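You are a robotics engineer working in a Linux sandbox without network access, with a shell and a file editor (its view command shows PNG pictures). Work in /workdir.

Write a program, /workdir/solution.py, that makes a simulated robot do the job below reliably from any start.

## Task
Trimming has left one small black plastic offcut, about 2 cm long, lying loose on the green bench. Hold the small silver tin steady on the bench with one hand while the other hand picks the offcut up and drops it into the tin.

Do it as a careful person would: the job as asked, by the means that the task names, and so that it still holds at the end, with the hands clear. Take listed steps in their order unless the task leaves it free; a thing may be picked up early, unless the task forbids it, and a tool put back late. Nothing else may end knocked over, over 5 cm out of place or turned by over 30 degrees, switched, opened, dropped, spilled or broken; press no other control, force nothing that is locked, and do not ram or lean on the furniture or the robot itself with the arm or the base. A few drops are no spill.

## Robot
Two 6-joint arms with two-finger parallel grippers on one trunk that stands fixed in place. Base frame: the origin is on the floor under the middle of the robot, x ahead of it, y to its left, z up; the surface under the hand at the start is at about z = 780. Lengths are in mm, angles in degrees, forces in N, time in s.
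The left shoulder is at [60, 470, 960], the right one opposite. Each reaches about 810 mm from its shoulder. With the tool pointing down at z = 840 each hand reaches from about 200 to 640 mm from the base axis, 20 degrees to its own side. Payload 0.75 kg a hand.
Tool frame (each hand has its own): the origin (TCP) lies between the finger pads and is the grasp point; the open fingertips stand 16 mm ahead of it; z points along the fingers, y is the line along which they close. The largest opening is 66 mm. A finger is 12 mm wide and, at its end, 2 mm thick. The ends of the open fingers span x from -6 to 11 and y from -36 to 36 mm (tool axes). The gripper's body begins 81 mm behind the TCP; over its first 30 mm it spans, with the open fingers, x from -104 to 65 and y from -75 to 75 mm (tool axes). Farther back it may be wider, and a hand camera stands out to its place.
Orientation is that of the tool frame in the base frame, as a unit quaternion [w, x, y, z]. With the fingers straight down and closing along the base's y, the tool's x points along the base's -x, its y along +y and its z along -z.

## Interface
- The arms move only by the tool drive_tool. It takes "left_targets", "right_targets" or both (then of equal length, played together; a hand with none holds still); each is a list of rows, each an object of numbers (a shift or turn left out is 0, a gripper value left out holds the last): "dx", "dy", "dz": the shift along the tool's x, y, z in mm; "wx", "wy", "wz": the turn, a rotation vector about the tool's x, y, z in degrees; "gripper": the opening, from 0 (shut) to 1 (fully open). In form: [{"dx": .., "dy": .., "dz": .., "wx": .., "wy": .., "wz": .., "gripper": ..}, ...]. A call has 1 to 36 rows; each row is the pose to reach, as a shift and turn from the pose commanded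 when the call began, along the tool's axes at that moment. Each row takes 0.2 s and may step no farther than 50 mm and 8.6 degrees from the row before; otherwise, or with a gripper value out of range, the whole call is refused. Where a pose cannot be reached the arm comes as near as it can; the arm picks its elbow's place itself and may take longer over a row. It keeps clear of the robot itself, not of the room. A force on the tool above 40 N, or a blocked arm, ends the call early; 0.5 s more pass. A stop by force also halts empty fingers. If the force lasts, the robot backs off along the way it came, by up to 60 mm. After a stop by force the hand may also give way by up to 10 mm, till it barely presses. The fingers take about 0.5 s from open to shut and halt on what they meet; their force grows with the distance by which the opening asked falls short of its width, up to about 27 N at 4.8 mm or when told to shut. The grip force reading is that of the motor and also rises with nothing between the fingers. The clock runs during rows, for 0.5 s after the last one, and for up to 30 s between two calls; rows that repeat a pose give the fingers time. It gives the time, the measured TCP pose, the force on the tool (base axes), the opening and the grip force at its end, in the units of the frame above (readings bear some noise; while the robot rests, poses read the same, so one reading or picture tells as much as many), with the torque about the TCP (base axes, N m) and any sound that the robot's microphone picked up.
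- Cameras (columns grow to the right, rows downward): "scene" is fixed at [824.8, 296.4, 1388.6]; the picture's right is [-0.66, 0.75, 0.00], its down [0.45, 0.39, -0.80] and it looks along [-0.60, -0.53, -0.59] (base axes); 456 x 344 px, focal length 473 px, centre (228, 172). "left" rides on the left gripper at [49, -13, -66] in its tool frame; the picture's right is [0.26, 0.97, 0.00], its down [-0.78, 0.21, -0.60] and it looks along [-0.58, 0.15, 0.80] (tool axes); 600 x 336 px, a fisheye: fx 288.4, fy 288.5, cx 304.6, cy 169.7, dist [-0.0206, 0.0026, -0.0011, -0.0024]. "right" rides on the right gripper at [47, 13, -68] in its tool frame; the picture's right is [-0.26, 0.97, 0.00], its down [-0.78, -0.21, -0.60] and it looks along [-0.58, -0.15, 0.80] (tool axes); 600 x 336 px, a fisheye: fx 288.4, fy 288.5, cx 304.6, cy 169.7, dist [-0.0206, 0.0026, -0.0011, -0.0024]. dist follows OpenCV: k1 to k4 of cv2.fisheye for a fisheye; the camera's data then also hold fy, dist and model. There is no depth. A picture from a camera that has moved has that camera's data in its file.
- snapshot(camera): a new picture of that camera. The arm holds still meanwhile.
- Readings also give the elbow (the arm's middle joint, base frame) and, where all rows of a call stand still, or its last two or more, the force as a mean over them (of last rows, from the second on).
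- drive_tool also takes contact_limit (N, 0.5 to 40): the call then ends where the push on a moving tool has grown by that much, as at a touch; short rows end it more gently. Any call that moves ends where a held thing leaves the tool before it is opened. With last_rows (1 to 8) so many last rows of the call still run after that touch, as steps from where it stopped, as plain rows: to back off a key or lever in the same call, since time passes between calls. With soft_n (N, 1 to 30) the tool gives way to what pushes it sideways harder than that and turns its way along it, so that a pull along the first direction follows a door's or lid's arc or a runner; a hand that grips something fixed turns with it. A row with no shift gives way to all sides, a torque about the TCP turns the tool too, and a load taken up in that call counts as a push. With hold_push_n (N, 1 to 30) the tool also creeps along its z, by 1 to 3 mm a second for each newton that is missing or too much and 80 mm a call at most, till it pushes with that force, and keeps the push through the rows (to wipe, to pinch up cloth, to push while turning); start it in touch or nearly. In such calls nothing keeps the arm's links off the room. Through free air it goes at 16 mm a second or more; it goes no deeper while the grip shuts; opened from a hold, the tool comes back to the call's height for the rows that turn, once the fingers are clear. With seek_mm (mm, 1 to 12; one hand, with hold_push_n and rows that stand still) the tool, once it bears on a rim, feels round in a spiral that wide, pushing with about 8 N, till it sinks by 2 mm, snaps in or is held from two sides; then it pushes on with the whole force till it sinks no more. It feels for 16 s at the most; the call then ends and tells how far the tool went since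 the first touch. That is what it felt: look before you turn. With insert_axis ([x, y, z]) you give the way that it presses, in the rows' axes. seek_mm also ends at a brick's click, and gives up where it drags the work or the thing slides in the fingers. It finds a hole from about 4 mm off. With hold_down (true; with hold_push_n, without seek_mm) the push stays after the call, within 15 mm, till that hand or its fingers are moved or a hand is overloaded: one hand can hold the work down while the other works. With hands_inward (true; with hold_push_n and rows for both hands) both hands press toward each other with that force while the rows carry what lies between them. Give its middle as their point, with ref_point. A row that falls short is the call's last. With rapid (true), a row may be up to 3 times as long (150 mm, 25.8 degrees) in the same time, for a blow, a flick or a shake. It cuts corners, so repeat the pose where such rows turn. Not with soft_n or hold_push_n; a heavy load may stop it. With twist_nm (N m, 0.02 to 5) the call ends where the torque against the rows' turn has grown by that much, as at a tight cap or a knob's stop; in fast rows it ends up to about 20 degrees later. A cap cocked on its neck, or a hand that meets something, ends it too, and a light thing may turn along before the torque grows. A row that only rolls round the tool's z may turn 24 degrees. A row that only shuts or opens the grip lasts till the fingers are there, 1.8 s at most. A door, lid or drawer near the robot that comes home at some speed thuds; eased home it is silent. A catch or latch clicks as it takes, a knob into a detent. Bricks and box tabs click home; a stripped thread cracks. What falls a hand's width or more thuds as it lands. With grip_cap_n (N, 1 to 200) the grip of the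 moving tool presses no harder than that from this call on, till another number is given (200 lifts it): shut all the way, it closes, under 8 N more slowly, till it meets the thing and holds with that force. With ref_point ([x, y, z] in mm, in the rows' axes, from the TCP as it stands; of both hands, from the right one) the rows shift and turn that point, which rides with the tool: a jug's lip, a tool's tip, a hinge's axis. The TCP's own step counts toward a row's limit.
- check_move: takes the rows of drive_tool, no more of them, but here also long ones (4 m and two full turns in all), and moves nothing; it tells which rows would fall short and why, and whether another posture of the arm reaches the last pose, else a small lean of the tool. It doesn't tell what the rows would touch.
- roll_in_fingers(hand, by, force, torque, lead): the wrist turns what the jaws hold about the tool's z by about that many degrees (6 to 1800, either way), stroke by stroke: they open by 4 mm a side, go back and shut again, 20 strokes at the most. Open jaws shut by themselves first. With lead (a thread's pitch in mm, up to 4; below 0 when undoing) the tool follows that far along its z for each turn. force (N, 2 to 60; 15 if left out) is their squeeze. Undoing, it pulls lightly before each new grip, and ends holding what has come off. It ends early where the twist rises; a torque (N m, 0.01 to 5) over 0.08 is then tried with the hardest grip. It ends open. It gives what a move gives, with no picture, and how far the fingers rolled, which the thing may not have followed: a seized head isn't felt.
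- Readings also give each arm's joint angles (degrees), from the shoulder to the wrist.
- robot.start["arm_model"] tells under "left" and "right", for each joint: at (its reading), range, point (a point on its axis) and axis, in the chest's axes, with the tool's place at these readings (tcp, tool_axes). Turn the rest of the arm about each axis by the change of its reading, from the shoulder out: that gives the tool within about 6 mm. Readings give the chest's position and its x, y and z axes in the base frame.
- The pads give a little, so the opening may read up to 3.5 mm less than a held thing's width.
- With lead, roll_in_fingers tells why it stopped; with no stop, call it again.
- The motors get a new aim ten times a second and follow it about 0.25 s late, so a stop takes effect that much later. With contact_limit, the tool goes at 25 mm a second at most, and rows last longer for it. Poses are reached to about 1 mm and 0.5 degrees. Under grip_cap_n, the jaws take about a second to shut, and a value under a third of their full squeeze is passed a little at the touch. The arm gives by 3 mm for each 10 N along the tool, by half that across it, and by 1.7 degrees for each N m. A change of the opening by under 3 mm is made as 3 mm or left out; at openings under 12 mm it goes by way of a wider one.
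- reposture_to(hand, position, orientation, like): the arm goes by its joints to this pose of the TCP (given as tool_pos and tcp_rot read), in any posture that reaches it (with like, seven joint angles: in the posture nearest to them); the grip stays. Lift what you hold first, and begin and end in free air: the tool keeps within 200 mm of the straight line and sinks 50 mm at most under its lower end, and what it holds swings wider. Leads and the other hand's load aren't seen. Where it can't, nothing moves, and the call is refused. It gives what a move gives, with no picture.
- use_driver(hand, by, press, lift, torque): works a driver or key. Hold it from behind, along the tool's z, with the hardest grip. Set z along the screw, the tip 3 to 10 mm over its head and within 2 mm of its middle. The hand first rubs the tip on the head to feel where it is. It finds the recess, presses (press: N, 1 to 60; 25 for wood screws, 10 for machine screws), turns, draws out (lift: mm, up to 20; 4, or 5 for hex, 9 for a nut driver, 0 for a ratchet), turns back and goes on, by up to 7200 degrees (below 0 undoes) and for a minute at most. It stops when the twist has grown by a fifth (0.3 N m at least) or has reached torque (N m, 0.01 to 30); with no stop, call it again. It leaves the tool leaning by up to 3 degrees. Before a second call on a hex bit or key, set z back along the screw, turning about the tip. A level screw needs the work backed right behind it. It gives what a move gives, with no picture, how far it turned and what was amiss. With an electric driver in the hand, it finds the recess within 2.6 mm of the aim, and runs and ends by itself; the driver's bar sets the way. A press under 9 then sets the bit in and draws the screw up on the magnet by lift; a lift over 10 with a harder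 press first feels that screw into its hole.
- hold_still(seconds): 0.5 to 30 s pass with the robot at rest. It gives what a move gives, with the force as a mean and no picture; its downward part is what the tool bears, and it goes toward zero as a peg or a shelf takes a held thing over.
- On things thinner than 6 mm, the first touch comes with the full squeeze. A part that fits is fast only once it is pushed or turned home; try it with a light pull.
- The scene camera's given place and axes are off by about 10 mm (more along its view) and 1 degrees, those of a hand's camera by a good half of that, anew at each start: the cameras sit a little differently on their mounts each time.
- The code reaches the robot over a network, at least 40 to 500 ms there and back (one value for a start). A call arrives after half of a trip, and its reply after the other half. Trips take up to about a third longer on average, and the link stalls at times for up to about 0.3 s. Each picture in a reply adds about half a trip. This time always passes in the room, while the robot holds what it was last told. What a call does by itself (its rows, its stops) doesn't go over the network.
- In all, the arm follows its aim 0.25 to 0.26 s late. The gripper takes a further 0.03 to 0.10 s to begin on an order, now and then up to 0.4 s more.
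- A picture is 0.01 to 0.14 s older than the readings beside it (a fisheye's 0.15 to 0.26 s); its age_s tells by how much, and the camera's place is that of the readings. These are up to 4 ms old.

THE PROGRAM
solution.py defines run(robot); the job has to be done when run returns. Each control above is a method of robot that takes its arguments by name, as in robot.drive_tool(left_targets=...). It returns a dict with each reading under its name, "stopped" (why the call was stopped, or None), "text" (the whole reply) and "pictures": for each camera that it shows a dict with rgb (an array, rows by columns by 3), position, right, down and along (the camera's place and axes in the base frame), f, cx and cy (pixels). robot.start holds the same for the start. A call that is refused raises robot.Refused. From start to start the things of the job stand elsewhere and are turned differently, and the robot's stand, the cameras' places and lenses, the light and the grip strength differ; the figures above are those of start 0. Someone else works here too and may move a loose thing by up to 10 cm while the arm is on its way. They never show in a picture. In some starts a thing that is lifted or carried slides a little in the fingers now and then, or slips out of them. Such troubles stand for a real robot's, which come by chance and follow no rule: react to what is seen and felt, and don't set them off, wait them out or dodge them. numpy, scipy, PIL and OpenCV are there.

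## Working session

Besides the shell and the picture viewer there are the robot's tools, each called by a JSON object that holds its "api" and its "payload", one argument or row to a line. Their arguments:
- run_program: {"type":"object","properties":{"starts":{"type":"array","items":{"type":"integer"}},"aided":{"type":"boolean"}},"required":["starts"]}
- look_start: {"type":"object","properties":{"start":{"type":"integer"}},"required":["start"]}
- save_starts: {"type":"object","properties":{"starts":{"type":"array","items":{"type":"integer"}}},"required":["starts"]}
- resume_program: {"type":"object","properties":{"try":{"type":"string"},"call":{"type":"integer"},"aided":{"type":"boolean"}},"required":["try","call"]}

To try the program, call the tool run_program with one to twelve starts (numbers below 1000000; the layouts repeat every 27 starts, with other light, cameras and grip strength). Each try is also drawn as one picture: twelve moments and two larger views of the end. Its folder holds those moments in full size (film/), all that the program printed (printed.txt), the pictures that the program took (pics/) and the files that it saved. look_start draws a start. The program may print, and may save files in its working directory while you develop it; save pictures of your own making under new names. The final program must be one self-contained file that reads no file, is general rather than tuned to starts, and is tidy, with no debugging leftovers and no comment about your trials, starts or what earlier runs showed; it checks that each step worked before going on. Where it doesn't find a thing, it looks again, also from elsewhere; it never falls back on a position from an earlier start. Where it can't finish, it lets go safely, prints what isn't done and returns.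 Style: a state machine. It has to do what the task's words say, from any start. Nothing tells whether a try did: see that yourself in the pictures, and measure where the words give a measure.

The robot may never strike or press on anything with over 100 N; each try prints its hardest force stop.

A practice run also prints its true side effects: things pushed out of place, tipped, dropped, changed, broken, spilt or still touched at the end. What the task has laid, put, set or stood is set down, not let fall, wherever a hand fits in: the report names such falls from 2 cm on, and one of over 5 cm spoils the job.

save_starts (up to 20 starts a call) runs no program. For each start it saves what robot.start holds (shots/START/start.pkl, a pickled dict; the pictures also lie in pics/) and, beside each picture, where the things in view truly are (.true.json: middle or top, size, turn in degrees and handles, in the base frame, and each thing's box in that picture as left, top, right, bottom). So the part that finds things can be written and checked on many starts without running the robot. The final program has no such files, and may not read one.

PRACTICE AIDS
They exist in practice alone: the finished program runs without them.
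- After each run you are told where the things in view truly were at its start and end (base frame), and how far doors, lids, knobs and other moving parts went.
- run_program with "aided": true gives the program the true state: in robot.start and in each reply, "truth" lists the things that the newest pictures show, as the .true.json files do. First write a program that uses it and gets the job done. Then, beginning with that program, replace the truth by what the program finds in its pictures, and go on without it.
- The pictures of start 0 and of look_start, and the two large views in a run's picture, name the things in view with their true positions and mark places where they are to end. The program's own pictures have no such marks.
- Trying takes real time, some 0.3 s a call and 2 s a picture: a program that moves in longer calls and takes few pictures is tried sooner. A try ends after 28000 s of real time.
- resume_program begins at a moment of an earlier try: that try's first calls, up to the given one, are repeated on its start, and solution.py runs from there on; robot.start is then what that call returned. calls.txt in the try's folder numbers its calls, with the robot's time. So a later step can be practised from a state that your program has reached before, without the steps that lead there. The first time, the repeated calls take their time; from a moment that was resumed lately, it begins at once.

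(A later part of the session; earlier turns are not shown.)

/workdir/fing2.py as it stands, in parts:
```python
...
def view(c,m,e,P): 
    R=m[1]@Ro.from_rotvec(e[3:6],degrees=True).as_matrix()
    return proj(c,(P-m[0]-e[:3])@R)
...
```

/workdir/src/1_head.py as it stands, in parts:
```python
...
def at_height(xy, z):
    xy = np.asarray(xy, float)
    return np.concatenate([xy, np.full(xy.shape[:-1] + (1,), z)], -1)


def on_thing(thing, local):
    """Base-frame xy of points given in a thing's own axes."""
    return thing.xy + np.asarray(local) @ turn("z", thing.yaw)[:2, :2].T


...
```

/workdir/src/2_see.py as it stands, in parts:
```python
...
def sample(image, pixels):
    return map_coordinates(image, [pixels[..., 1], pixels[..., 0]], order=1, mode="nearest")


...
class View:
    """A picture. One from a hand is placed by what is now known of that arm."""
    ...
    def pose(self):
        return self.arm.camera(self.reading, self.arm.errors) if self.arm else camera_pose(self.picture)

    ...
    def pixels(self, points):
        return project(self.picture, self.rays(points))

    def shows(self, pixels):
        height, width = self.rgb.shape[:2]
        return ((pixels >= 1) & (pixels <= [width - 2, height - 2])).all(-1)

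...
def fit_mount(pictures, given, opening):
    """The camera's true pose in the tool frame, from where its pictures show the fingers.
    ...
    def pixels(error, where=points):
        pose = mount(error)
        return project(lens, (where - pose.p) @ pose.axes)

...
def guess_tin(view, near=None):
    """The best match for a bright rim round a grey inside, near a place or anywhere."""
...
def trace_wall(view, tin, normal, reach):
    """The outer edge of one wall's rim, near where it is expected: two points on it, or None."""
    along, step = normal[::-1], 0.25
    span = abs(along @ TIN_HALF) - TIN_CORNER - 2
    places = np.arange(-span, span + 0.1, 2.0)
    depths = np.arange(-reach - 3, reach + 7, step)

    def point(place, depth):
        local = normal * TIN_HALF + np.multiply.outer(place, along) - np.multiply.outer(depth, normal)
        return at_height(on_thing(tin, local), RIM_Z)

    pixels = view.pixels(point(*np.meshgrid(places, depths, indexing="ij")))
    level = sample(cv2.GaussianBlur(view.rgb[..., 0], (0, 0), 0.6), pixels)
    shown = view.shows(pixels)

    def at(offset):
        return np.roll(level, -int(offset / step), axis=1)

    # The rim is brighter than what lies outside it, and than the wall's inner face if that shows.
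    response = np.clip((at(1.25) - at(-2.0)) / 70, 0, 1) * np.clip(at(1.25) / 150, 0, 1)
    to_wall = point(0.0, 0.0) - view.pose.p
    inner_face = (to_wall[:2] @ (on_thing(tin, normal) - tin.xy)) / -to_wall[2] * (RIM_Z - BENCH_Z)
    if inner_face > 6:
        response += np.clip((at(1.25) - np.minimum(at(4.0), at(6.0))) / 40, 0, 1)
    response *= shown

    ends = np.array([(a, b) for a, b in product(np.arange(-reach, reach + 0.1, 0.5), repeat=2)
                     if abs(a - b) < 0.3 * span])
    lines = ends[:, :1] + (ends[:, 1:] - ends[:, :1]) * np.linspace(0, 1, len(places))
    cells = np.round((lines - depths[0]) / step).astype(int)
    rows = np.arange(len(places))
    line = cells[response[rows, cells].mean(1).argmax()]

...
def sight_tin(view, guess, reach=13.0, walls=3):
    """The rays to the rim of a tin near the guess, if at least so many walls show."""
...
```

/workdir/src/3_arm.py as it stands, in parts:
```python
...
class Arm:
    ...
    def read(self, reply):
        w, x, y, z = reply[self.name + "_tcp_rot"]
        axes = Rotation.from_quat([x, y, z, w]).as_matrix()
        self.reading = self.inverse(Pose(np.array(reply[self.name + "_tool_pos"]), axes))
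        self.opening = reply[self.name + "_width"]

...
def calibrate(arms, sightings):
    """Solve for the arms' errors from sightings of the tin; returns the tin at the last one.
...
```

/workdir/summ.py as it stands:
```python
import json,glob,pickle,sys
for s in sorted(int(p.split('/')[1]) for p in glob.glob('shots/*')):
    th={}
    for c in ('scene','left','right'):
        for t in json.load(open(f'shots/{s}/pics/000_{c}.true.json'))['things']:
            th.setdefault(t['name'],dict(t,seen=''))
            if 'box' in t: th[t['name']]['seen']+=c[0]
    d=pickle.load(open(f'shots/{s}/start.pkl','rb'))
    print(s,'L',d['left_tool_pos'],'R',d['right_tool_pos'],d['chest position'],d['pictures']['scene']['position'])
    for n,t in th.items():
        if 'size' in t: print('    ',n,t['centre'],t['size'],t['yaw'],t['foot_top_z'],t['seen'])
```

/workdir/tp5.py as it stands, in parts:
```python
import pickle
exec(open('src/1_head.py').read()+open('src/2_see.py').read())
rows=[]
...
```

```bash
cd /workdir && cat src/3_arm.py && cat tp7.py && cat tp6.py && python summ.py
```

```text
# ---------------------------------------------------------------- the arms

# Balls (x, y, z, radius; tool frame) that cover one finger, from its inner face on, and the hand.
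FINGER_BALLS = np.array([[3.5, 1.5, 12, 4.5], [3, 4, 2, 7.5], [2, 7.5, -12, 11.5],
                         [2, 15, -33, 18], [2, 20, -60, 22]])
HAND_BALLS = np.array([[x, side * y, -98, 24] for side in (-1, 1)
                       for x, y in ((-14, 56), (14, 56), (-18, 20), (18, 20))]
                      + [[-80, 0, -105, 32], [-45, 0, -110, 24], [50, -12, -76, 20], [50, 12, -76, 20],
                         [0, 0, -135, 34], [0, 0, -170, 40], [0, 0, -200, 40]])
FINGERS, BODY = np.s_[:2 * len(FINGER_BALLS)], np.s_[2 * len(FINGER_BALLS):]


class Arm:
    """One arm's geometry, its measured errors and its state.

    Its joints here are: azimuth, upper arm's rise, elbow, forearm roll, wrist pitch, tool roll.
    """

    LOWEST = np.array([-120.0, 13.0, -150.0, -100.0, 15.0, -160.0])
    HIGHEST = np.array([120.0, 150.0, -22.0, 100.0, 118.0, 160.0])
    WRIST_TO_TOOL = turn("y", 90.0)

    def __init__(self, name, start):
        self.name, self.side = name, 1 if name == "left" else -1
        model = start["arm_model"][name]
        points = np.array(model["point"] + [model["tcp"]]) + start["chest position"]
        self.shoulder = points[1]
        self.upper, self.fore, self.hand = np.linalg.norm(np.diff(points[[1, 3, 5, 7]], axis=0), axis=1)
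        self.errors = np.zeros(9)  # six joint zeros, and a turn of the camera about the fingertips
        self.read(start)
        self.aim = self.reading
        # How far friction leaves each joint from its aim when it turns down, and up.
        self.lag = np.array([[0.14, 0.7, 0.35, 0.1, 0.25, 0.1], [-0.14, -1.4, -0.55, -0.1, -0.25, -0.1]])
        tool, camera = self.forward(self.reading), camera_pose(start["pictures"][name])
        self.given_mount = Pose(tool.axes.T @ (camera.p - tool.p), tool.axes.T @ camera.axes)
        self.mount, self.mount_fit = self.given_mount, 0.0
        self.finger_pictures = [start["pictures"][name]] if self.wide_open else []
        self.rest = Pose(np.array([250.0, 330.0 * self.side, 1020.0]), facing(-30.0 * self.side))

    def read(self, reply):
        w, x, y, z = reply[self.name + "_tcp_rot"]
        axes = Rotation.from_quat([x, y, z, w]).as_matrix()
        self.reading = self.inverse(Pose(np.array(reply[self.name + "_tool_pos"]), axes))
        self.opening = reply[self.name + "_width"]

    @property
    def wide_open(self):
        return self.opening > FULL_OPENING - 1

    @property
    def joints(self):
        return self.reading + self.errors[:6]

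    @property
    def pose(self):
        return self.forward(self.joints)

    def elbow(self, joints):
        return self.shoulder + self.upper * (turn("z", joints[0]) @ turn("y", -joints[1]))[:, 0]

    def forward(self, joints):
        forearm = turn("z", joints[0]) @ turn("y", -joints[1] - joints[2])
        axes = forearm @ turn("x", joints[3]) @ turn("y", joints[4]) @ turn("x", joints[5]) @ self.WRIST_TO_TOOL
        return Pose(self.elbow(joints) + self.fore * forearm[:, 0] + self.hand * axes[:, 2], axes)

    def inverse(self, pose):
        wrist = pose.p - self.hand * pose.axes[:, 2] - self.shoulder
        out, distance = np.hypot(*wrist[:2]), np.linalg.norm(wrist)
        bend = (self.upper ** 2 + distance ** 2 - self.fore ** 2) / (2 * self.upper * distance)
        upper = np.arctan2(wrist[2], out) + np.arccos(np.clip(bend, -1, 1))
        fore = np.arctan2(wrist[2] - self.upper * np.sin(upper), out - self.upper * np.cos(upper))
        azimuth, upper, fore = np.degrees([np.arctan2(wrist[1], wrist[0]), upper, fore])
        m = (turn("z", azimuth) @ turn("y", -fore)).T @ pose.axes @ self.WRIST_TO_TOOL.T
        hand = np.arctan2([m[1, 0], np.hypot(m[1, 0], m[2, 0]), m[0, 1]], [-m[2, 0], m[0, 0], m[0, 2]])
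        return np.r_[azimuth, upper, fore - upper, np.degrees(hand)]

    def reaches(self, *poses):
        joints = np.array([self.inverse(pose) for pose in poses])
        return bool(((joints > self.LOWEST) & (joints < self.HIGHEST)).all())

    def bearing(self, xy):
        return np.degrees(np.arctan2(xy[1] - self.shoulder[1], xy[0] - self.shoulder[0]))

    def camera(self, reading, errors):
        tool, twist = self.forward(reading + errors[:6]), spin(errors[6:])
        return Pose(tool.p + tool.axes @ (TIP + twist @ (self.mount.p - TIP)), tool.axes @ twist @ self.mount.axes)

    def balls(self, pose, opening):
        """Balls that cover the fingers, the hand and the forearm at a pose."""
        finger = FINGER_BALLS + [0, opening / 2, 0, 0]
        balls = np.vstack([finger, finger * [1, -1, 1, 1], HAND_BALLS])
        balls[:, :3] = pose.p + balls[:, :3] @ pose.axes.T
        forearm = np.linspace(self.elbow(self.inverse(pose)), pose.p - self.hand * pose.axes[:, 2], 7)[:-1]
        return np.vstack([balls, np.c_[forearm, np.full(len(forearm), 36.0)]])

    def aims_along(self, path):
        """Aims that lead each joint by its lag, and the way that each joint turns last."""
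        aims, aim, expected, way = [], self.aim, self.reading, np.zeros(6)
        for joints in np.asarray(path) - self.errors[:6]:
            turns = np.abs(joints - expected) > 0.04
            way = np.where(turns, np.sign(joints - expected), way)
            expected = np.where(turns, joints, expected)
            new = np.where(turns, joints - np.where(way > 0, self.lag[1], self.lag[0]), aim)
            aims += self.steps(aim, new, 42.0, 7.5)
            aim = new
        return aims, way

    def learn_lag(self, way):
        surprise = self.reading - self.aim - np.where(way > 0, self.lag[1], self.lag[0])
        for row, sign in enumerate((-1, 1)):
            share = np.where(way == sign, 0.85, 0.45) * (way != 0)
            self.lag[row] += share * np.clip(surprise, -1.5, 1.5)

    def steps(self, start, end, length, angle):
        """Joint values from start (left out) to end, in tool steps within a length and an angle."""
        poses = [self.forward(joints) for joints in np.linspace(start, end, 7)]
        longest = max(max(np.linalg.norm(b.p - a.p) / length, np.linalg.norm(spin_between(a.axes, b.axes)) / angle)
                      for a, b in zip(poses, poses[1:]))
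        return list(np.linspace(start, end, max(int(np.ceil(6 * longest)), 1) + 1)[1:])


def calibrate(arms, sightings):
    """Solve for the arms' errors from sightings of the tin; returns the tin at the last one.

    The tin lies flat and has a known size. It is taken to have stayed in place
    from one sighting to the next, unless the pictures tell against that. The
    score returned is the last sighting's misfit, in standard deviations.
    """
    first_tin = 9 * len(arms)
    spread = np.tile([1.5, 1.5, 1.5, 3.0, 2.0, 3.0, 0.4, 0.4, 0.4], len(arms))
    size = first_tin + 3 * len(sightings)
    guesses = np.concatenate([np.r_[s.guess.xy, s.guess.yaw] for s in sightings])

    def misfit(x, index):
        sighting, column = sightings[index], 9 * arms.index(sightings[index].view.arm)
        camera = sighting.view.arm.camera(sighting.view.reading, x[column:column + 9])
        rays = sighting.rays @ camera.axes.T
        xy = camera.p[:2] + rays[:, :2] * (RIM_Z - camera.p[2]) / rays[:, 2:]
        tin = x[first_tin + 3 * index:][:3]
        local = (xy - tin[:2]) @ turn("z", tin[2])[:2, :2] - sighting.normals * TIN_HALF
        return (local * sighting.normals).sum(1) * sighting.weights

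    def residuals(x, links):
        seen = np.concatenate([misfit(x, index) for index in range(len(sightings))])
        seen = 2 * np.sign(seen) * np.sqrt(np.log1p((seen / 2) ** 2))
        return np.r_[seen, x[:first_tin] / spread, (x[first_tin:] - guesses) / 60, links @ x / 0.2]

    links = np.zeros((0, size))
    free = least_squares(residuals, np.r_[np.concatenate([arm.errors for arm in arms]), guesses],
                         args=(links,), method="lm", ftol=1e-4)
    x, covariance = free.x, np.linalg.inv(free.jac.T @ free.jac)
    for column in range(size - 3, first_tin, -3):
        link = np.eye(3, size, column) - np.eye(3, size, column - 3)
        doubt = np.linalg.inv(link @ covariance @ link.T + 0.5 ** 2 * np.eye(3))
        if (link @ x) @ doubt @ (link @ x) < 22:
            gain = covariance @ link.T @ doubt
            x, covariance = x - gain @ link @ x, covariance - gain @ link @ covariance
            links = np.vstack([links, link])
    x = least_squares(residuals, x, args=(links,), method="lm", ftol=1e-4).x
    for index, arm in enumerate(arms):
        arm.errors = x[9 * index:9 * index + 9]
    return Thing(x[-3:-1], x[-1], np.abs(misfit(x, len(sightings) - 1)).max())


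import pickle,time,sys
exec(''.join(open(f'src/{f}.py').read() for f in ('1_head','2_see','3_arm')))
np.set_printoptions(precision=1,suppress=True,linewidth=200)
tiles=[];n=0;miss=0
for s in (5,3,24,18):
    st,L=pickle.load(open(f'runs/006_start{s}/log.pkl','rb')); T={t['name']:t for t in st['truth']}['offcut tin']
    arms=[Arm(h,st) for h in HANDS]; S=[]; V=[]
    for a in arms:
        a.mount,a.mount_fit=fit_mount([r['pictures'][c] for _,c,r,d in L if c==a.name][:1]+a.finger_pictures,a.given_mount,66)
    for _,c,r,d in L:
        a=arms[c=='right']; a.read(d); V.append(View(r['pictures'][c],a))
    tin=Thing(np.array(T['centre'][:2])+20,T['yaw']+90,1)
    Lv=[v for v in V if v.arm is arms[0]]; Rv=[v for v in V if v.arm is arms[1]]
    order=[Lv[0],Lv[5],Rv[0],Rv[min(5,len(Rv)-1)]]; order+=[v for v in V if v not in order]
    for i,v in enumerate(order):
        g=guess_tin(v,tin.xy); g=g._replace(yaw=tin.yaw+(g.yaw-tin.yaw+90)%180-90); si=sight_tin(v,g); n+=1
        if si is None: miss+=1; continue
        im=v.from_above(on_thing(g,grid((-95,95),(-80,80),.6)),814)[:,:,::-1].astype(np.uint8).copy()
        po=v.pose; r=si.rays@po.axes.T; xy=po.p[:2]+r[:,:2]*(RIM_Z-po.p[2])/r[:,2:]
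        for q in ((xy-g.xy)@turn('z',g.yaw)[:2,:2]+[95,80])/.6: cv2.circle(im,(int(q[1]),int(q[0])),3,(0,0,255),1)
        S=(S+[si]); S=S[:4]+S[4:][-3:]; tin=calibrate(arms,S); miss+=(8-len(si.rays))/8
        if tin.score>3: tiles.append(im)
print(n,len(tiles),miss)
if tiles:
    tiles=(tiles+[tiles[0]*0]*12)[:12]
    cv2.imwrite('/tmp/a.png',np.vstack([np.hstack(tiles[:6]),np.hstack(tiles[6:])]))
import pickle,time,sys
exec(''.join(open(f'src/{f}.py').read() for f in ('1_head','2_see','3_arm')))
np.set_printoptions(precision=1,suppress=True,linewidth=200)
for s in (5,3,24,18):
    st,L=pickle.load(open(f'runs/006_start{s}/log.pkl','rb')); T={t['name']:t for t in st['truth']}['offcut tin']
    arms=[Arm(h,st) for h in HANDS]; S=[]; V=[]
    for a in arms:
        a.mount,a.mount_fit=fit_mount([r['pictures'][c] for _,c,r,d in L if c==a.name][:1]+a.finger_pictures,a.given_mount,66)
    for _,c,r,d in L:
        a=arms[c=='right']; a.read(d); V.append(View(r['pictures'][c],a))
    tin=Thing(np.array(T['centre'][:2])+20,T['yaw']+90,1); out=[]
    Lv=[v for v in V if v.arm is arms[0]]; Rv=[v for v in V if v.arm is arms[1]]
    order=[Lv[0],Lv[5],Rv[0],Rv[min(5,len(Rv)-1)]]; order+=[v for v in V if v not in order]
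    for i,v in enumerate(order):
        t0=time.time(); g=guess_tin(v,tin.xy); g=g._replace(yaw=tin.yaw+(g.yaw-tin.yaw+90)%180-90); si=sight_tin(v,g); t1=time.time()
        if si is None: out.append(f'{v.arm.name[0]} none {g.score:.2f}'); continue
        S.append(si); tin=calibrate(arms,S)
        out.append(f'{v.arm.name[0]}{len(si.rays)//2} {g.score:.2f} {tin.score:.1f}')
        if i==3: early=[a.errors.copy() for a in arms]; print(s,'after 4:',early,tin.xy-T['centre'][:2],tin.yaw-T['yaw']-90,'%.1f %.1f'%(t1-t0,time.time()-t1)); et=tin
    print(s,out); print('   all:',[a.errors for a in arms],tin.xy-T['centre'][:2],tin.yaw-T['yaw']-90,'%.1f'%(time.time()-t1),[a.mount_fit for a in arms])
    a=arms[1]
    for p in ([300,-240,796],[520,-220,796],[380,-60,796]):
        q=a.inverse(Pose(np.array(p,float),facing(20))); A=a.forward(q+early[1][:6]); B=a.forward(q+a.errors[:6]); print('      ',A.p-B.p,spin_between(A.axes,B.axes),end='')
    print()
0 L [278.9, 80.7, 1066.6] R [359.3, -215.1, 1065.9] [0.1, 0.0, 960.0] [ 824.8  296.4 1388.6]
     offcut tin [419.0, -40.0, 797.0] [90.0, 120.0, 35.0] 78.0 [780.0, 815.0] slr
     plastic offcut [539.0, -209.0, 783.0] [19.0, 6.0, 5.0] -78.0 [780.0, 785.0] s
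     plastic frame [655.0, -243.0, 798.0] [190.0, 150.0, 36.0] -94.0 [780.0, 816.0] slr
     sprue nippers [663.0, -83.0, 785.0] [150.0, 35.0, 13.0] 6.0 [779.0, 791.0] slr
1 L [313.0, 167.0, 1095.9] R [345.9, -75.5, 1041.5] [0.0, 0.1, 960.0] [-151.1  306.6 1466. ]
     offcut tin [313.0, 114.0, 797.0] [90.0, 120.0, 35.0] -50.0 [780.0, 815.0] slr
     plastic offcut [282.0, -66.0, 783.0] [19.0, 6.0, 5.0] -71.0 [780.0, 785.0] lr
     plastic frame [555.0, -193.0, 798.0] [190.0, 150.0, 36.0] -94.0 [780.0, 816.0] slr
     sprue nippers [563.0, 149.0, 785.0] [150.0, 35.0, 13.0] 6.0 [779.0, 791.0] sl
2 L [341.8, 95.0, 1000.7] R [335.3, -250.4, 1060.3] [0.1, -0.0, 960.1] [-210.8 -453.1 1375.1]
     offcut tin [302.0, 30.0, 797.0] [90.0, 120.0, 35.0] 105.0 [780.0, 815.0] slr
     plastic offcut [302.0, -240.0, 783.0] [19.0, 6.0, 5.0] 5.0 [780.0, 785.0] slr
     sprue nippers [473.0, 101.0, 785.0] [150.0, 35.0, 13.0] 6.0 [779.0, 791.0] slr
     plastic frame [605.0, -193.0, 798.0] [190.0, 150.0, 36.0] -94.0 [780.0, 816.0] slr
3 L [302.3, 184.8, 1090.2] R [328.3, -132.7, 1000.8] [0.1, -0.1, 960.1] [ 918.3   33.1 1360.7]
     offcut tin [354.0, 80.0, 797.0] [90.0, 120.0, 35.0] 13.0 [780.0, 815.0] slr
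     plastic offcut [516.0, -60.0, 783.0] [19.0, 6.0, 5.0] -87.0 [780.0, 785.0] sr
     plastic frame [605.0, -193.0, 798.0] [190.0, 150.0, 36.0] -94.0 [780.0, 816.0] sr
4 L [354.4, 374.7, 1080.5] R [351.7, -37.9, 998.7] [-0.1, -0.0, 960.1] [ 918.4  384.5 1305.5]
     offcut tin [415.0, 181.0, 797.0] [90.0, 120.0, 35.0] 33.0 [780.0, 815.0] slr
     plastic offcut [524.0, 124.0, 783.0] [19.0, 6.0, 5.0] -179.0 [780.0, 785.0] sl
     plastic frame [605.0, -193.0, 798.0] [190.0, 150.0, 36.0] -94.0 [780.0, 816.0] lr
     sprue nippers [613.0, 254.0, 785.0] [150.0, 35.0, 13.0] 6.0 [779.0, 791.0] lr
5 L [393.4, 237.4, 1036.0] R [280.9, -73.5, 1073.4] [-0.1, 0.1, 960.0] [ 802.9  211.1 1439. ]
     offcut tin [437.0, 87.0, 797.0] [90.0, 120.0, 35.0] -36.0 [780.0, 815.0] slr
     plastic offcut [386.0, -68.0, 783.0] [19.0, 6.0, 5.0] 90.0 [780.0, 785.0] slr
     sprue nippers [613.0, 33.0, 785.0] [150.0, 35.0, 13.0] 6.0 [779.0, 791.0] r
     plastic frame [605.0, -193.0, 798.0] [190.0, 150.0, 36.0] -94.0 [780.0, 816.0] slr
6 L [353.8, 15.5, 997.9] R [376.3, -292.6, 1047.2] [0.1, -0.1, 960.3] [ 965.5 -481.  1759.6]
     offcut tin [462.0, -99.0, 797.0] [90.0, 120.0, 35.0] 170.0 [780.0, 815.0] slr
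     sprue nippers [663.0, -10.0, 785.0] [150.0, 35.0, 13.0] 6.0 [779.0, 791.0] sl
     plastic frame [655.0, -243.0, 798.0] [190.0, 150.0, 36.0] -94.0 [780.0, 816.0] slr
7 L [289.6, -9.5, 998.0] R [322.4, -266.7, 1120.7] [0.0, 0.1, 960.1] [ 856.7 -502.1 1336.2]
     offcut tin [317.0, -49.0, 797.0] [90.0, 120.0, 35.0] 153.0 [780.0, 815.0] slr
     plastic offcut [491.0, -324.0, 783.0] [19.0, 6.0, 5.0] -84.0 [780.0, 785.0] s
     sprue nippers [563.0, -7.0, 785.0] [150.0, 35.0, 13.0] 6.0 [779.0, 791.0] slr
     plastic frame [555.0, -193.0, 798.0] [190.0, 150.0, 36.0] -94.0 [780.0, 816.0] slr
8 L [353.6, 19.4, 999.0] R [367.1, -313.8, 1090.9] [0.1, -0.0, 960.0] [1120.9 -335.  1736.6]
     offcut tin [352.0, -12.0, 797.0] [90.0, 120.0, 35.0] 174.0 [780.0, 815.0] slr
     plastic offcut [543.0, -308.0, 783.0] [19.0, 6.0, 5.0] -178.0 [780.0, 785.0] l
     sprue nippers [663.0, 7.0, 785.0] [150.0, 35.0, 13.0] 6.0 [779.0, 791.0] sl
     plastic frame [655.0, -193.0, 798.0] [190.0, 150.0, 36.0] -94.0 [780.0, 816.0] slr
9 L [327.4, 135.6, 1000.2] R [365.3, -204.6, 1042.2] [-0.1, -0.3, 959.9] [ -20.6  316.9 1474.1]
     offcut tin [343.0, 48.0, 797.0] [90.0, 120.0, 35.0] 170.0 [780.0, 815.0] slr
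     plastic offcut [374.0, -103.0, 783.0] [19.0, 6.0, 5.0] 151.0 [780.0, 785.0] lr
     sprue nippers [538.0, 52.0, 785.0] [150.0, 35.0, 13.0] 6.0 [779.0, 791.0] slr
     plastic frame [655.0, -243.0, 798.0] [190.0, 150.0, 36.0] -94.0 [780.0, 816.0] slr
10 L [353.3, 24.3, 997.7] R [317.2, -366.3, 1034.4] [-0.1, 0.0, 960.0] [ 805.8  -68.  1389.4]
     offcut tin [369.0, -125.0, 797.0] [90.0, 120.0, 35.0] -14.0 [780.0, 815.0] slr
     plastic offcut [371.0, -237.0, 783.0] [19.0, 6.0, 5.0] -168.0 [780.0, 785.0] slr
     sprue nippers [613.0, 7.0, 785.0] [150.0, 35.0, 13.0] 6.0 [779.0, 791.0] lr
     plastic frame [605.0, -193.0, 798.0] [190.0, 150.0, 36.0] -94.0 [780.0, 816.0] lr
11 L [330.2, 129.1, 1000.7] R [306.4, -178.6, 1078.6] [-0.0, 0.2, 959.7] [ 558.4 -414.1 1452.7]
     offcut tin [315.0, 84.0, 797.0] [90.0, 120.0, 35.0] 149.0 [780.0, 815.0] slr
     plastic offcut [262.0, -233.0, 783.0] [19.0, 6.0, 5.0] 159.0 [780.0, 785.0] slr
     sprue nippers [563.0, 7.0, 785.0] [150.0, 35.0, 13.0] 6.0 [779.0, 791.0] sl
     plastic frame [555.0, -143.0, 798.0] [190.0, 150.0, 36.0] -94.0 [780.0, 816.0] slr
12 L [348.7, 63.1, 999.3] R [410.8, -329.1, 1086.4] [0.1, -0.0, 960.0] [ 746.  -217.5 1476.8]
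     offcut tin [409.0, -39.0, 797.0] [90.0, 120.0, 35.0] -145.0 [780.0, 815.0] slr
     plastic offcut [291.0, -218.0, 783.0] [19.0, 6.0, 5.0] 68.0 [780.0, 785.0] lr
     sprue nippers [613.0, -49.0, 785.0] [150.0, 35.0, 13.0] 6.0 [779.0, 791.0] lr
     plastic frame [605.0, -193.0, 798.0] [190.0, 150.0, 36.0] -94.0 [780.0, 816.0] lr
13 L [312.8, 167.2, 1048.2] R [314.1, -164.2, 1090.9] [0.1, 0.0, 960.1] [ 700.4  171.  1430.5]
     offcut tin [310.0, 24.0, 797.0] [90.0, 120.0, 35.0] -180.0 [780.0, 815.0] slr
     plastic offcut [388.0, -39.0, 783.0] [19.0, 6.0, 5.0] 145.0 [780.0, 785.0] slr
     sprue nippers [472.0, 101.0, 785.0] [150.0, 35.0, 13.0] 6.0 [779.0, 791.0] lr
     plastic frame [605.0, -193.0, 798.0] [190.0, 150.0, 36.0] -94.0 [780.0, 816.0] slr
14 L [268.4, 110.9, 1064.3] R [326.5, -136.9, 1000.4] [-0.0, 0.0, 960.1] [ 787.3 -355.1 1383.2]
     offcut tin [443.0, 58.0, 797.0] [90.0, 120.0, 35.0] -92.0 [780.0, 815.0] slr
     plastic offcut [431.0, -182.0, 783.0] [19.0, 6.0, 5.0] -84.0 [780.0, 785.0] slr
     plastic frame [655.0, -193.0, 798.0] [190.0, 150.0, 36.0] -94.0 [780.0, 816.0] r
     sprue nippers [663.0, 70.0, 785.0] [150.0, 35.0, 13.0] 6.0 [779.0, 791.0] sl
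15 L [341.5, 93.3, 1027.8] R [338.2, -246.5, 1092.5] [-0.2, -0.0, 960.0] [1049.5   -4.8 1674.6]
     offcut tin [376.0, -43.0, 797.0] [90.0, 120.0, 35.0] 102.0 [780.0, 815.0] slr
     plastic offcut [443.0, -165.0, 783.0] [19.0, 6.0, 5.0] 80.0 [780.0, 785.0] lr
     sprue nippers [663.0, -56.0, 785.0] [150.0, 35.0, 13.0] 6.0 [779.0, 791.0] sl
     plastic frame [655.0, -193.0, 798.0] [190.0, 150.0, 36.0] -94.0 [780.0, 816.0] sr
16 L [283.2, 65.3, 1068.8] R [262.7, -123.6, 1077.6] [0.1, -0.1, 960.0] [1005.1  -98.6 1334.2]
     offcut tin [447.0, 79.0, 797.0] [90.0, 120.0, 35.0] -96.0 [780.0, 815.0] slr
     plastic offcut [466.0, -316.0, 783.0] [19.0, 6.0, 5.0] 124.0 [780.0, 785.0] s
     sprue nippers [613.0, 12.0, 785.0] [150.0, 35.0, 13.0] 6.0 [779.0, 791.0] slr
17 L [399.8, 345.9, 1048.9] R [353.7, -11.8, 998.1] [-0.0, 0.1, 959.9] [ 819.2  216.7 1351.2]
     offcut tin [313.0, 148.0, 797.0] [90.0, 120.0, 35.0] -137.0 [780.0, 815.0] slr
     plastic offcut [325.0, 22.0, 783.0] [19.0, 6.0, 5.0] -9.0 [780.0, 785.0] slr
     sprue nippers [511.0, 101.0, 785.0] [150.0, 35.0, 13.0] 6.0 [779.0, 791.0] lr
     plastic frame [555.0, -193.0, 798.0] [190.0, 150.0, 36.0] -94.0 [780.0, 816.0] lr
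     stretch film roll [580.0, 710.0, 905.0] [100.0, 98.0, 250.0] -90.0 [780.0, 1030.0] l
18 L [260.6, 128.3, 1084.3] R [329.1, -129.6, 1000.8] [0.0, 0.1, 959.9] [ 838.2 -292.5 1348. ]
     offcut tin [324.0, 84.0, 797.0] [90.0, 120.0, 35.0] 121.0 [780.0, 815.0] slr
     plastic offcut [425.0, -204.0, 783.0] [19.0, 6.0, 5.0] -63.0 [780.0, 785.0] slr
     plastic frame [605.0, -193.0, 798.0] [190.0, 150.0, 36.0] -94.0 [780.0, 816.0] lr
     sprue nippers [516.0, 102.0, 785.0] [150.0, 35.0, 13.0] 6.0 [779.0, 791.0] slr
19 L [327.3, 134.4, 1031.7] R [371.9, -191.3, 1026.0] [0.0, -0.2, 960.1] [1158.9 -379.3 1508.9]
     offcut tin [400.0, 74.0, 797.0] [90.0, 120.0, 35.0] 60.0 [780.0, 815.0] slr
     plastic offcut [368.0, -260.0, 783.0] [19.0, 6.0, 5.0] -9.0 [780.0, 785.0] lr
     plastic frame [605.0, -193.0, 798.0] [190.0, 150.0, 36.0] -94.0 [780.0, 816.0] slr
     sprue nippers [613.0, -34.0, 785.0] [150.0, 35.0, 13.0] 6.0 [779.0, 791.0] sl
20 L [313.3, 277.9, 1131.0] R [352.9, -26.9, 1022.4] [0.3, 0.1, 960.2] [ 576.  -228.9 1563.9]
     offcut tin [532.0, 148.0, 797.0] [90.0, 120.0, 35.0] 26.0 [780.0, 815.0] slr
     plastic offcut [336.0, 47.0, 783.0] [19.0, 6.0, 5.0] 157.0 [780.0, 785.0] lr
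     plastic frame [605.0, -193.0, 798.0] [190.0, 150.0, 36.0] -94.0 [780.0, 816.0] lr
     sprue nippers [613.0, 260.0, 785.0] [150.0, 35.0, 13.0] 6.0 [779.0, 791.0] sl
21 L [287.8, 38.8, 1063.9] R [331.0, -256.1, 1119.0] [-0.1, 0.0, 960.0] [ -73.6 -358.3 1484.2]
     offcut tin [390.0, -49.0, 797.0] [90.0, 120.0, 35.0] -5.0 [780.0, 815.0] slr
     plastic offcut [324.0, -202.0, 783.0] [19.0, 6.0, 5.0] -137.0 [780.0, 785.0] slr
     sprue nippers [613.0, -33.0, 785.0] [150.0, 35.0, 13.0] 6.0 [779.0, 791.0] slr
     plastic frame [605.0, -243.0, 798.0] [190.0, 150.0, 36.0] -94.0 [780.0, 816.0] slr
22 L [315.8, 161.2, 1067.4] R [268.4, -109.5, 1076.8] [-0.1, 0.0, 960.0] [ 732.1 -159.  1445.7]
     offcut tin [365.0, 110.0, 797.0] [90.0, 120.0, 35.0] -153.0 [780.0, 815.0] slr
     plastic offcut [392.0, -90.0, 783.0] [19.0, 6.0, 5.0] 119.0 [780.0, 785.0] sl
     sprue nippers [535.0, 51.0, 785.0] [150.0, 35.0, 13.0] 6.0 [779.0, 791.0] sl
23 L [335.0, 115.7, 1000.6] R [313.0, -166.9, 1092.0] [-0.0, 0.2, 960.0] [ 816.4   54.2 1432.3]
     offcut tin [343.0, 23.0, 797.0] [90.0, 120.0, 35.0] -142.0 [780.0, 815.0] slr
     plastic offcut [489.0, -60.0, 783.0] [19.0, 6.0, 5.0] -80.0 [780.0, 785.0] s
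     sprue nippers [613.0, 111.0, 785.0] [150.0, 35.0, 13.0] 6.0 [779.0, 791.0] l
     plastic frame [605.0, -143.0, 798.0] [190.0, 150.0, 36.0] -94.0 [780.0, 816.0] slr
24 L [335.4, 114.1, 1000.7] R [312.8, -166.9, 1079.9] [0.1, -0.1, 960.0] [ 622.6 -299.  1486.1]
     offcut tin [316.0, 72.0, 797.0] [90.0, 120.0, 35.0] -170.0 [780.0, 815.0] slr
     plastic offcut [337.0, -196.0, 783.0] [19.0, 6.0, 5.0] -89.0 [780.0, 785.0] slr
     sprue nippers [471.0, 101.0, 785.0] [150.0, 35.0, 13.0] 6.0 [779.0, 791.0] slr
     plastic frame [605.0, -193.0, 798.0] [190.0, 150.0, 36.0] -94.0 [780.0, 816.0] r
25 L [342.6, 89.2, 1039.0] R [412.8, -266.0, 1024.8] [-0.2, 0.0, 959.8] [-170.4 -459.5 1326.6]
     offcut tin [360.0, 13.0, 797.0] [90.0, 120.0, 35.0] 57.0 [780.0, 815.0] slr
     plastic offcut [418.0, -158.0, 783.0] [19.0, 6.0, 5.0] 109.0 [780.0, 785.0] slr
     plastic frame [655.0, -193.0, 798.0] [190.0, 150.0, 36.0] -94.0 [780.0, 816.0] slr
     sprue nippers [663.0, 24.0, 785.0] [150.0, 35.0, 13.0] 6.0 [779.0, 791.0] sl
26 L [345.3, 79.6, 1000.0] R [355.9, -219.5, 1062.3] [0.0, -0.1, 959.9] [ 822.3 -227.3 1430.8]
     offcut tin [479.0, 36.0, 797.0] [90.0, 120.0, 35.0] 138.0 [780.0, 815.0] slr
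     plastic offcut [407.0, -201.0, 783.0] [19.0, 6.0, 5.0] 104.0 [780.0, 785.0] slr
     plastic frame [605.0, -193.0, 798.0] [190.0, 150.0, 36.0] -94.0 [780.0, 816.0] slr
     sprue nippers [675.0, 102.0, 785.0] [150.0, 35.0, 13.0] 6.0 [779.0, 791.0] sl
```

```bash
cd /workdir && cat > tp8.py <<'EOF'
import pickle,time,sys
exec(''.join(open(f'src/{f}.py').read() for f in ('1_head','2_see','3_arm')))
np.set_printoptions(precision=1,suppress=True,linewidth=200)
# build a data set with well calibrated arms
DS=[]
for s in (5,3,24,18):
    st,L=pickle.load(open(f'runs/006_start{s}/log.pkl','rb')); T={t['name']:t for t in st['truth']}['offcut tin']
    arms=[Arm(h,st) for h in HANDS]; S=[]; V=[]
    for a in arms:
        a.mount,a.mount_fit=fit_mount([r['pictures'][c] for _,c,r,d in L if c==a.name][:1]+a.finger_pictures,a.given_mount,66)
    for _,c,r,d in L:
        a=arms[c=='right']; a.read(d); V.append(View(r['pictures'][c],a))
    tin=Thing(np.array(T['centre'][:2])+20,T['yaw']+90,1)
    Lv=[v for v in V if v.arm is arms[0]]; Rv=[v for v in V if v.arm is arms[1]]
    order=[Lv[0],Lv[5],Rv[0],Rv[min(5,len(Rv)-1)]]; order+=[v for v in V if v not in order]
    for i,v in enumerate(order):
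        g=guess_tin(v,tin.xy); g=g._replace(yaw=tin.yaw+(g.yaw-tin.yaw+90)%180-90); si=sight_tin(v,g)
        if si is None: continue
        keep=[a.errors.copy() for a in arms]
        t=calibrate(arms,S+[si])
        if t.score<3: S.append(si); tin=t
        else:
            for a,k in zip(arms,keep): a.errors=k
    tin=calibrate(arms,S)
    print(s,len(S),tin,[a.errors for a in arms])
    DS.append((s,[a.errors.copy() for a in arms],[a.mount for a in arms],tuple(tin)))
pickle.dump([(s,e,[tuple(m) for m in ms],t) for s,e,ms,t in DS],open('cal2.pkl','wb'))
EOF
python tp8.py
cat > tp9.py <<'EOF'
import pickle,time,sys
exec(''.join(open(f'src/{f}.py').read() for f in ('1_head','2_see','3_arm')))
rows=[]
for s,errs,mounts,tin in pickle.load(open('cal2.pkl','rb')):
    tin=Thing(*tin)
    st,L=pickle.load(open(f'runs/006_start{s}/log.pkl','rb'))
    arms=[Arm(h,st) for h in HANDS]
    for a,e,m in zip(arms,errs,mounts): a.errors=e; a.mount=Pose(*m)
    for _,c,r,d in L:
        a=arms[c=='right']; a.read(d); v=View(r['pictures'][c],a)
        for normal in np.array([[1.,0],[-1,0],[0,1],[0,-1]]):
            along=normal[::-1]; span=abs(along@TIN_HALF)-14
            places=np.arange(-span,span,2.); depths=np.arange(-20,30,0.25)
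            P,D=np.meshgrid(places,depths,indexing='ij')
            local=normal*TIN_HALF+np.multiply.outer(P,along)-np.multiply.outer(D,normal)
            px=v.pixels(at_height(on_thing(tin,local),RIM_Z))
            prof=np.stack([np.median(sample(v.rgb[...,k],px),0) for k in range(3)],-1)
            tw=at_height(on_thing(tin,normal*TIN_HALF),RIM_Z)-v.pose.p
            inner=(tw[:2]@(on_thing(tin,normal)-tin.xy))/-tw[2]*34
            if v.shows(px).mean()>.8: rows.append((inner,s,prof,np.linalg.norm(tw)))
rows.sort(key=lambda r:r[0])
im=np.repeat(np.stack([r[2] for r in rows]),4,0); im=np.repeat(im,4,1)[:,:,::-1].astype(np.uint8).copy()
for i,r in enumerate(rows):
    if i%6==0: cv2.putText(im,'%.0f'%r[0],(2,4*i+8),0,.45,(0,0,255),1)
for x in (0,10,20,-10): 
    for y in range(0,im.shape[0],40): cv2.line(im,((x+20)*16,y),((x+20)*16,y+3),(0,0,255),1)
print(len(rows)); cv2.imwrite('/tmp/a.png',im)
EOF
python tp9.py
```

```text
5 14 Thing(xy=array([437.1,  86.5]), yaw=np.float64(54.05545398167415), score=np.float64(0.8621099650433167)) [array([-1.6, -0.3,  0.1,  3.7, -0.9,  2.1, -0.2, -0.3,  0. ]), array([ 1.1, -0.5,  0.5, -2.9, -0.4, -0.1, -0.3, -0.1, -0. ])]
3 15 Thing(xy=array([355.9,  77.1]), yaw=np.float64(102.46054673634212), score=np.float64(0.8990758068525191)) [array([ 1.1,  0.4, -0.2, -3.6, -0.6,  4.4, -0.2,  0.2,  0.1]), array([-0.5, -0. , -0.1,  0.1,  0.8, -0.6,  0. , -0.3,  0. ])]
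24 15 Thing(xy=array([312.4,  71.7]), yaw=np.float64(-79.91556351238513), score=np.float64(0.4189649072886035)) [array([ 0.5,  0.7, -0.4, -2.7,  0.3,  1. , -0.5, -0.1, -0. ]), array([-1.1,  0.3, -0.3,  2. ,  2.5, -3.3,  0. , -0. , -0. ])]
18 14 Thing(xy=array([327.8,  83.6]), yaw=np.float64(210.70512411281857), score=np.float64(2.035785276119781)) [array([-2.2, -0.3,  0.5,  4. , -1.7, -3.2, -0. , -0. , -0. ]), array([ 0.2, -0.2,  0.3, -0.8, -0.7,  1.2, -0. , -0.2,  0. ])]
289
```

View /tmp/a.png

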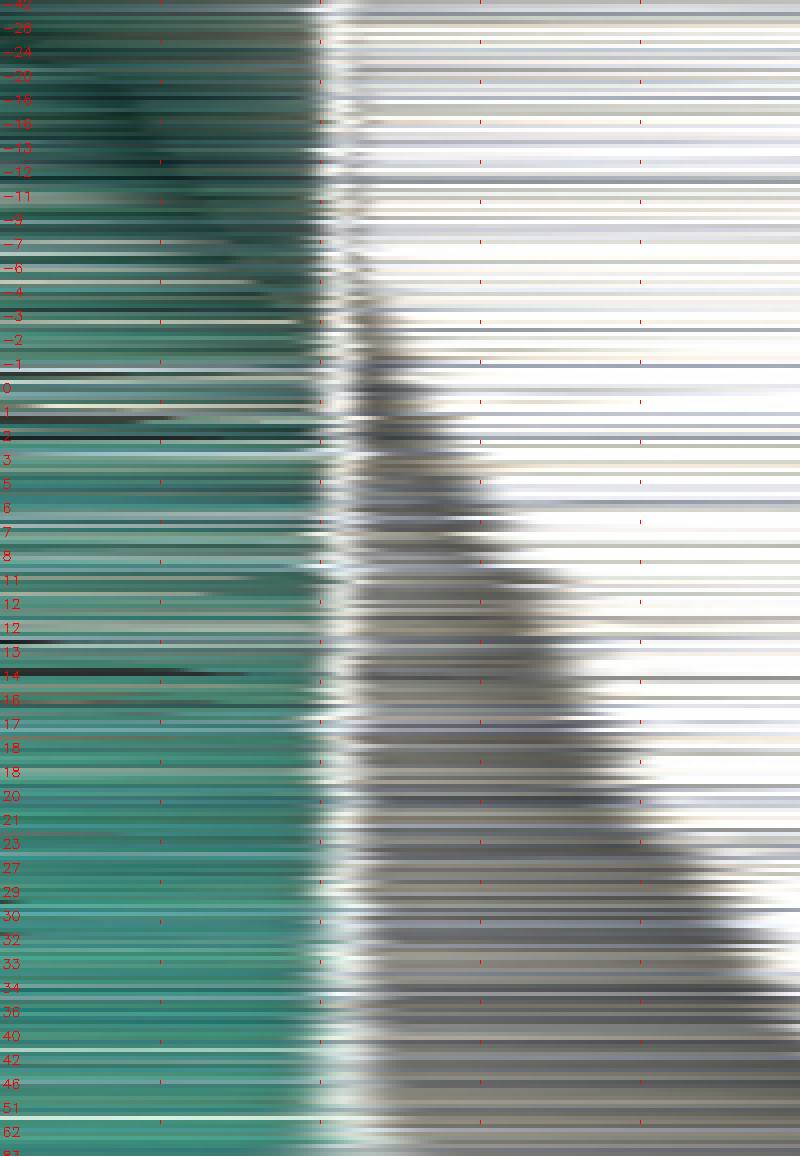

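```bash
cd /workdir && python - <<'EOF'
s=open('src/2_see.py').read()
old=s[s.index("    # The rim is brighter than what lies outside it"):s.index("    response *= shown")]
new='''    # From outside in: the bench, the bright rim, the wall's grey inner face if it shows, the bright floor.
    to_wall = point(0.0, 0.0) - view.pose.p
    slant = (to_wall[:2] @ (on_thing(tin, normal) - tin.xy)) / -to_wall[2]
    floor = 6 + 24 * slant
    face = at(min((2.5 + floor) / 2, 5.5))
    response = np.clip((at(1.25) - at(-2.0)) / 70, 0, 1) * np.clip(at(1.25) / 150, 0, 1)
    if floor > 3.5:
        response += np.clip((at(1.25) - face) / 40, 0, 1)
    if 3.5 < floor < 20:
        response += 0.7 * np.clip((at(1.1 * floor + 2.5) - face) / 60, 0, 1)
'''
s=s.replace(old,new).replace("depths = np.arange(-reach - 3, reach + 7, step)","depths = np.arange(-reach - 3, reach + 26, step)")
open('src/2_see.py','w').write(s)
EOF
python tp7.py; python tp6.py
```

```text
73 0 0.5
5 after 4: [array([-1.9, -0.2, -0.3,  3.9, -1.6,  1.2,  0. , -0.1,  0. ]), array([ 1.1, -0.3,  0.2, -3.1, -0.4, -0.2, -0.2, -0.1, -0. ])] [ 0.3 -2.1] 0.12282536497032481 0.3 0.1
5 ['l4 0.99 0.5', 'l4 1.00 0.4', 'r4 0.99 0.3', 'r4 0.96 0.6', 'l4 1.00 0.6', 'l4 1.00 1.5', 'l4 0.93 0.5', 'l4 1.00 0.7', 'l4 0.97 0.8', 'l4 1.00 0.5', 'l4 1.00 0.4', 'l4 0.99 1.4', 'r4 1.00 0.7', 'r4 0.99 1.0', 'r4 0.99 0.5', 'r4 1.00 0.9']
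   all: [array([-1.6, -0.2, -0. ,  3.7, -1. ,  2.1, -0.2, -0.4,  0. ]), array([ 1.1, -0.5,  0.5, -2.9, -0.4, -0.1, -0.3, -0.1, -0. ])] [-0.3 -0.1] 0.01693349999328575 1.2 [np.float64(0.9848484848484849), np.float64(1.0)]
       [-1.  -1.7  0.2] [-0.2 -0.1  0.3]       [-0.9 -1.2  0.5] [-0.2 -0.1  0.3]       [-0.3 -1.5  0.5] [-0.2 -0.   0.3]
3 after 4: [array([ 0.7,  0.4, -0.3, -3.5, -0.7,  3.4, -0.1,  0.1,  0.1]), array([-0.6,  0.1, -0.2,  0.5,  1.2, -1.3,  0.2, -0.3, -0. ])] [-0.8 -3.9] 0.23904150298616855 0.3 0.1
3 ['l4 1.00 0.3', 'l4 1.00 0.5', 'r4 0.98 0.4', 'r4 1.00 0.4', 'l4 1.00 0.3', 'l4 1.00 0.4', 'l4 1.00 1.0', 'l3 0.86 0.4', 'l4 0.99 0.7', 'l4 1.00 0.7', 'l4 1.00 0.8', 'l4 1.00 0.5', 'r4 0.99 0.3', 'r4 0.98 0.9', 'r4 1.00 0.6', 'r4 0.98 0.5', 'r4 1.00 0.9', 'r4 1.00 0.5', 'r4 0.92 0.3']
   all: [array([ 1.1,  0.4, -0.2, -3.6, -0.7,  4.3, -0.2,  0.2,  0.1]), array([-0.5, -0. , -0.1,  0.1,  0.8, -0.6,  0. , -0.3,  0. ])] [ 1.8 -2.6] -0.43185330510166864 1.4 [np.float64(1.0), np.float64(1.0)]
       [-1.5 -0.6  0.6] [ 0.1 -0.4  0.4]       [-1.6  0.   1.1] [ 0.3 -0.3  0.5]       [-1.4 -0.6  1.1] [ 0.1 -0.4  0.5]
24 after 4: [array([ 0.1,  0.9, -0.7, -2.6,  0.4,  0.6, -0.2, -0.1,  0. ]), array([-0.7,  0.7, -0.7,  1.8,  2.6, -3.1, -0.1, -0.2, -0.1])] [-7.7 -1.6] 0.23952446222284607 0.3 0.1
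24 ['l4 1.00 0.3', 'l4 1.00 0.5', 'r4 0.97 0.3', 'r4 0.99 0.6', 'l4 1.00 0.3', 'l4 1.00 0.6', 'l4 1.00 0.6', 'l3 0.86 1.4', 'l4 0.99 0.3', 'l4 1.00 0.8', 'l4 0.96 1.4', 'l4 1.00 0.6', 'r4 0.94 0.4', 'r4 0.93 1.9', 'r4 0.96 1.2', 'r4 0.93 0.7', 'r4 0.97 0.7', 'r4 0.97 0.9', 'r4 0.94 0.4']
   all: [array([ 0.6,  0.6, -0.3, -2.7,  0.4,  1.1, -0.5, -0.1,  0. ]), array([-1.2,  0.3, -0.2,  2. ,  2.5, -3.5,  0. , -0.1, -0. ])] [-2.6 -0.6] 0.1059001508120474 1.7 [np.float64(1.0), np.float64(1.0)]
       [-4.  -0.4  0.6] [-0.2 -0.2  0.3]       [-3.9  2.5  1.2] [-0.2 -0.2  0.2]       [-4.5  0.7  1.2] [-0.3 -0.1  0.2]
18 after 4: [array([-2. , -0.1,  0.3,  3.8, -1.5, -3.4, -0.2, -0.2, -0.1]), array([ 0.3, -0.5,  0.9, -0.6, -0.2,  0.5, -0. , -0.1,  0. ])] [2.6 1.2] 0.4112849209475087 0.3 0.1
18 ['l4 1.00 0.5', 'l4 1.00 0.4', 'r4 0.97 0.3', 'r4 0.98 0.3', 'l4 0.98 0.5', 'l4 1.00 1.1', 'l4 0.99 1.4', 'l4 1.00 0.4', 'l4 0.94 1.3', 'l4 1.00 0.8', 'l4 0.99 0.6', 'l4 0.97 1.1', 'r4 0.98 0.5', 'r4 0.94 1.0', 'r4 0.98 1.0', 'r4 0.99 1.4', 'r4 0.95 1.1', 'r4 1.00 0.7', 'r4 0.96 1.4']
   all: [array([-2.1, -0.5,  0.6,  3.9, -1.7, -3. ,  0.1, -0.2, -0.1]), array([ 0.2, -0.1,  0.2, -0.8, -0.7,  1.1, -0. , -0.2,  0. ])] [ 4.2 -0.9] -0.30391528558567416 1.7 [np.float64(1.0), np.float64(1.0)]
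       [1.2 2.6 0.3] [ 0.1 -0.1  0.5]       [0.5 2.1 0.1] [ 0.1 -0.1  0.6]       [-0.3  2.1  0.1] [ 0.1 -0.2  0.6]
```

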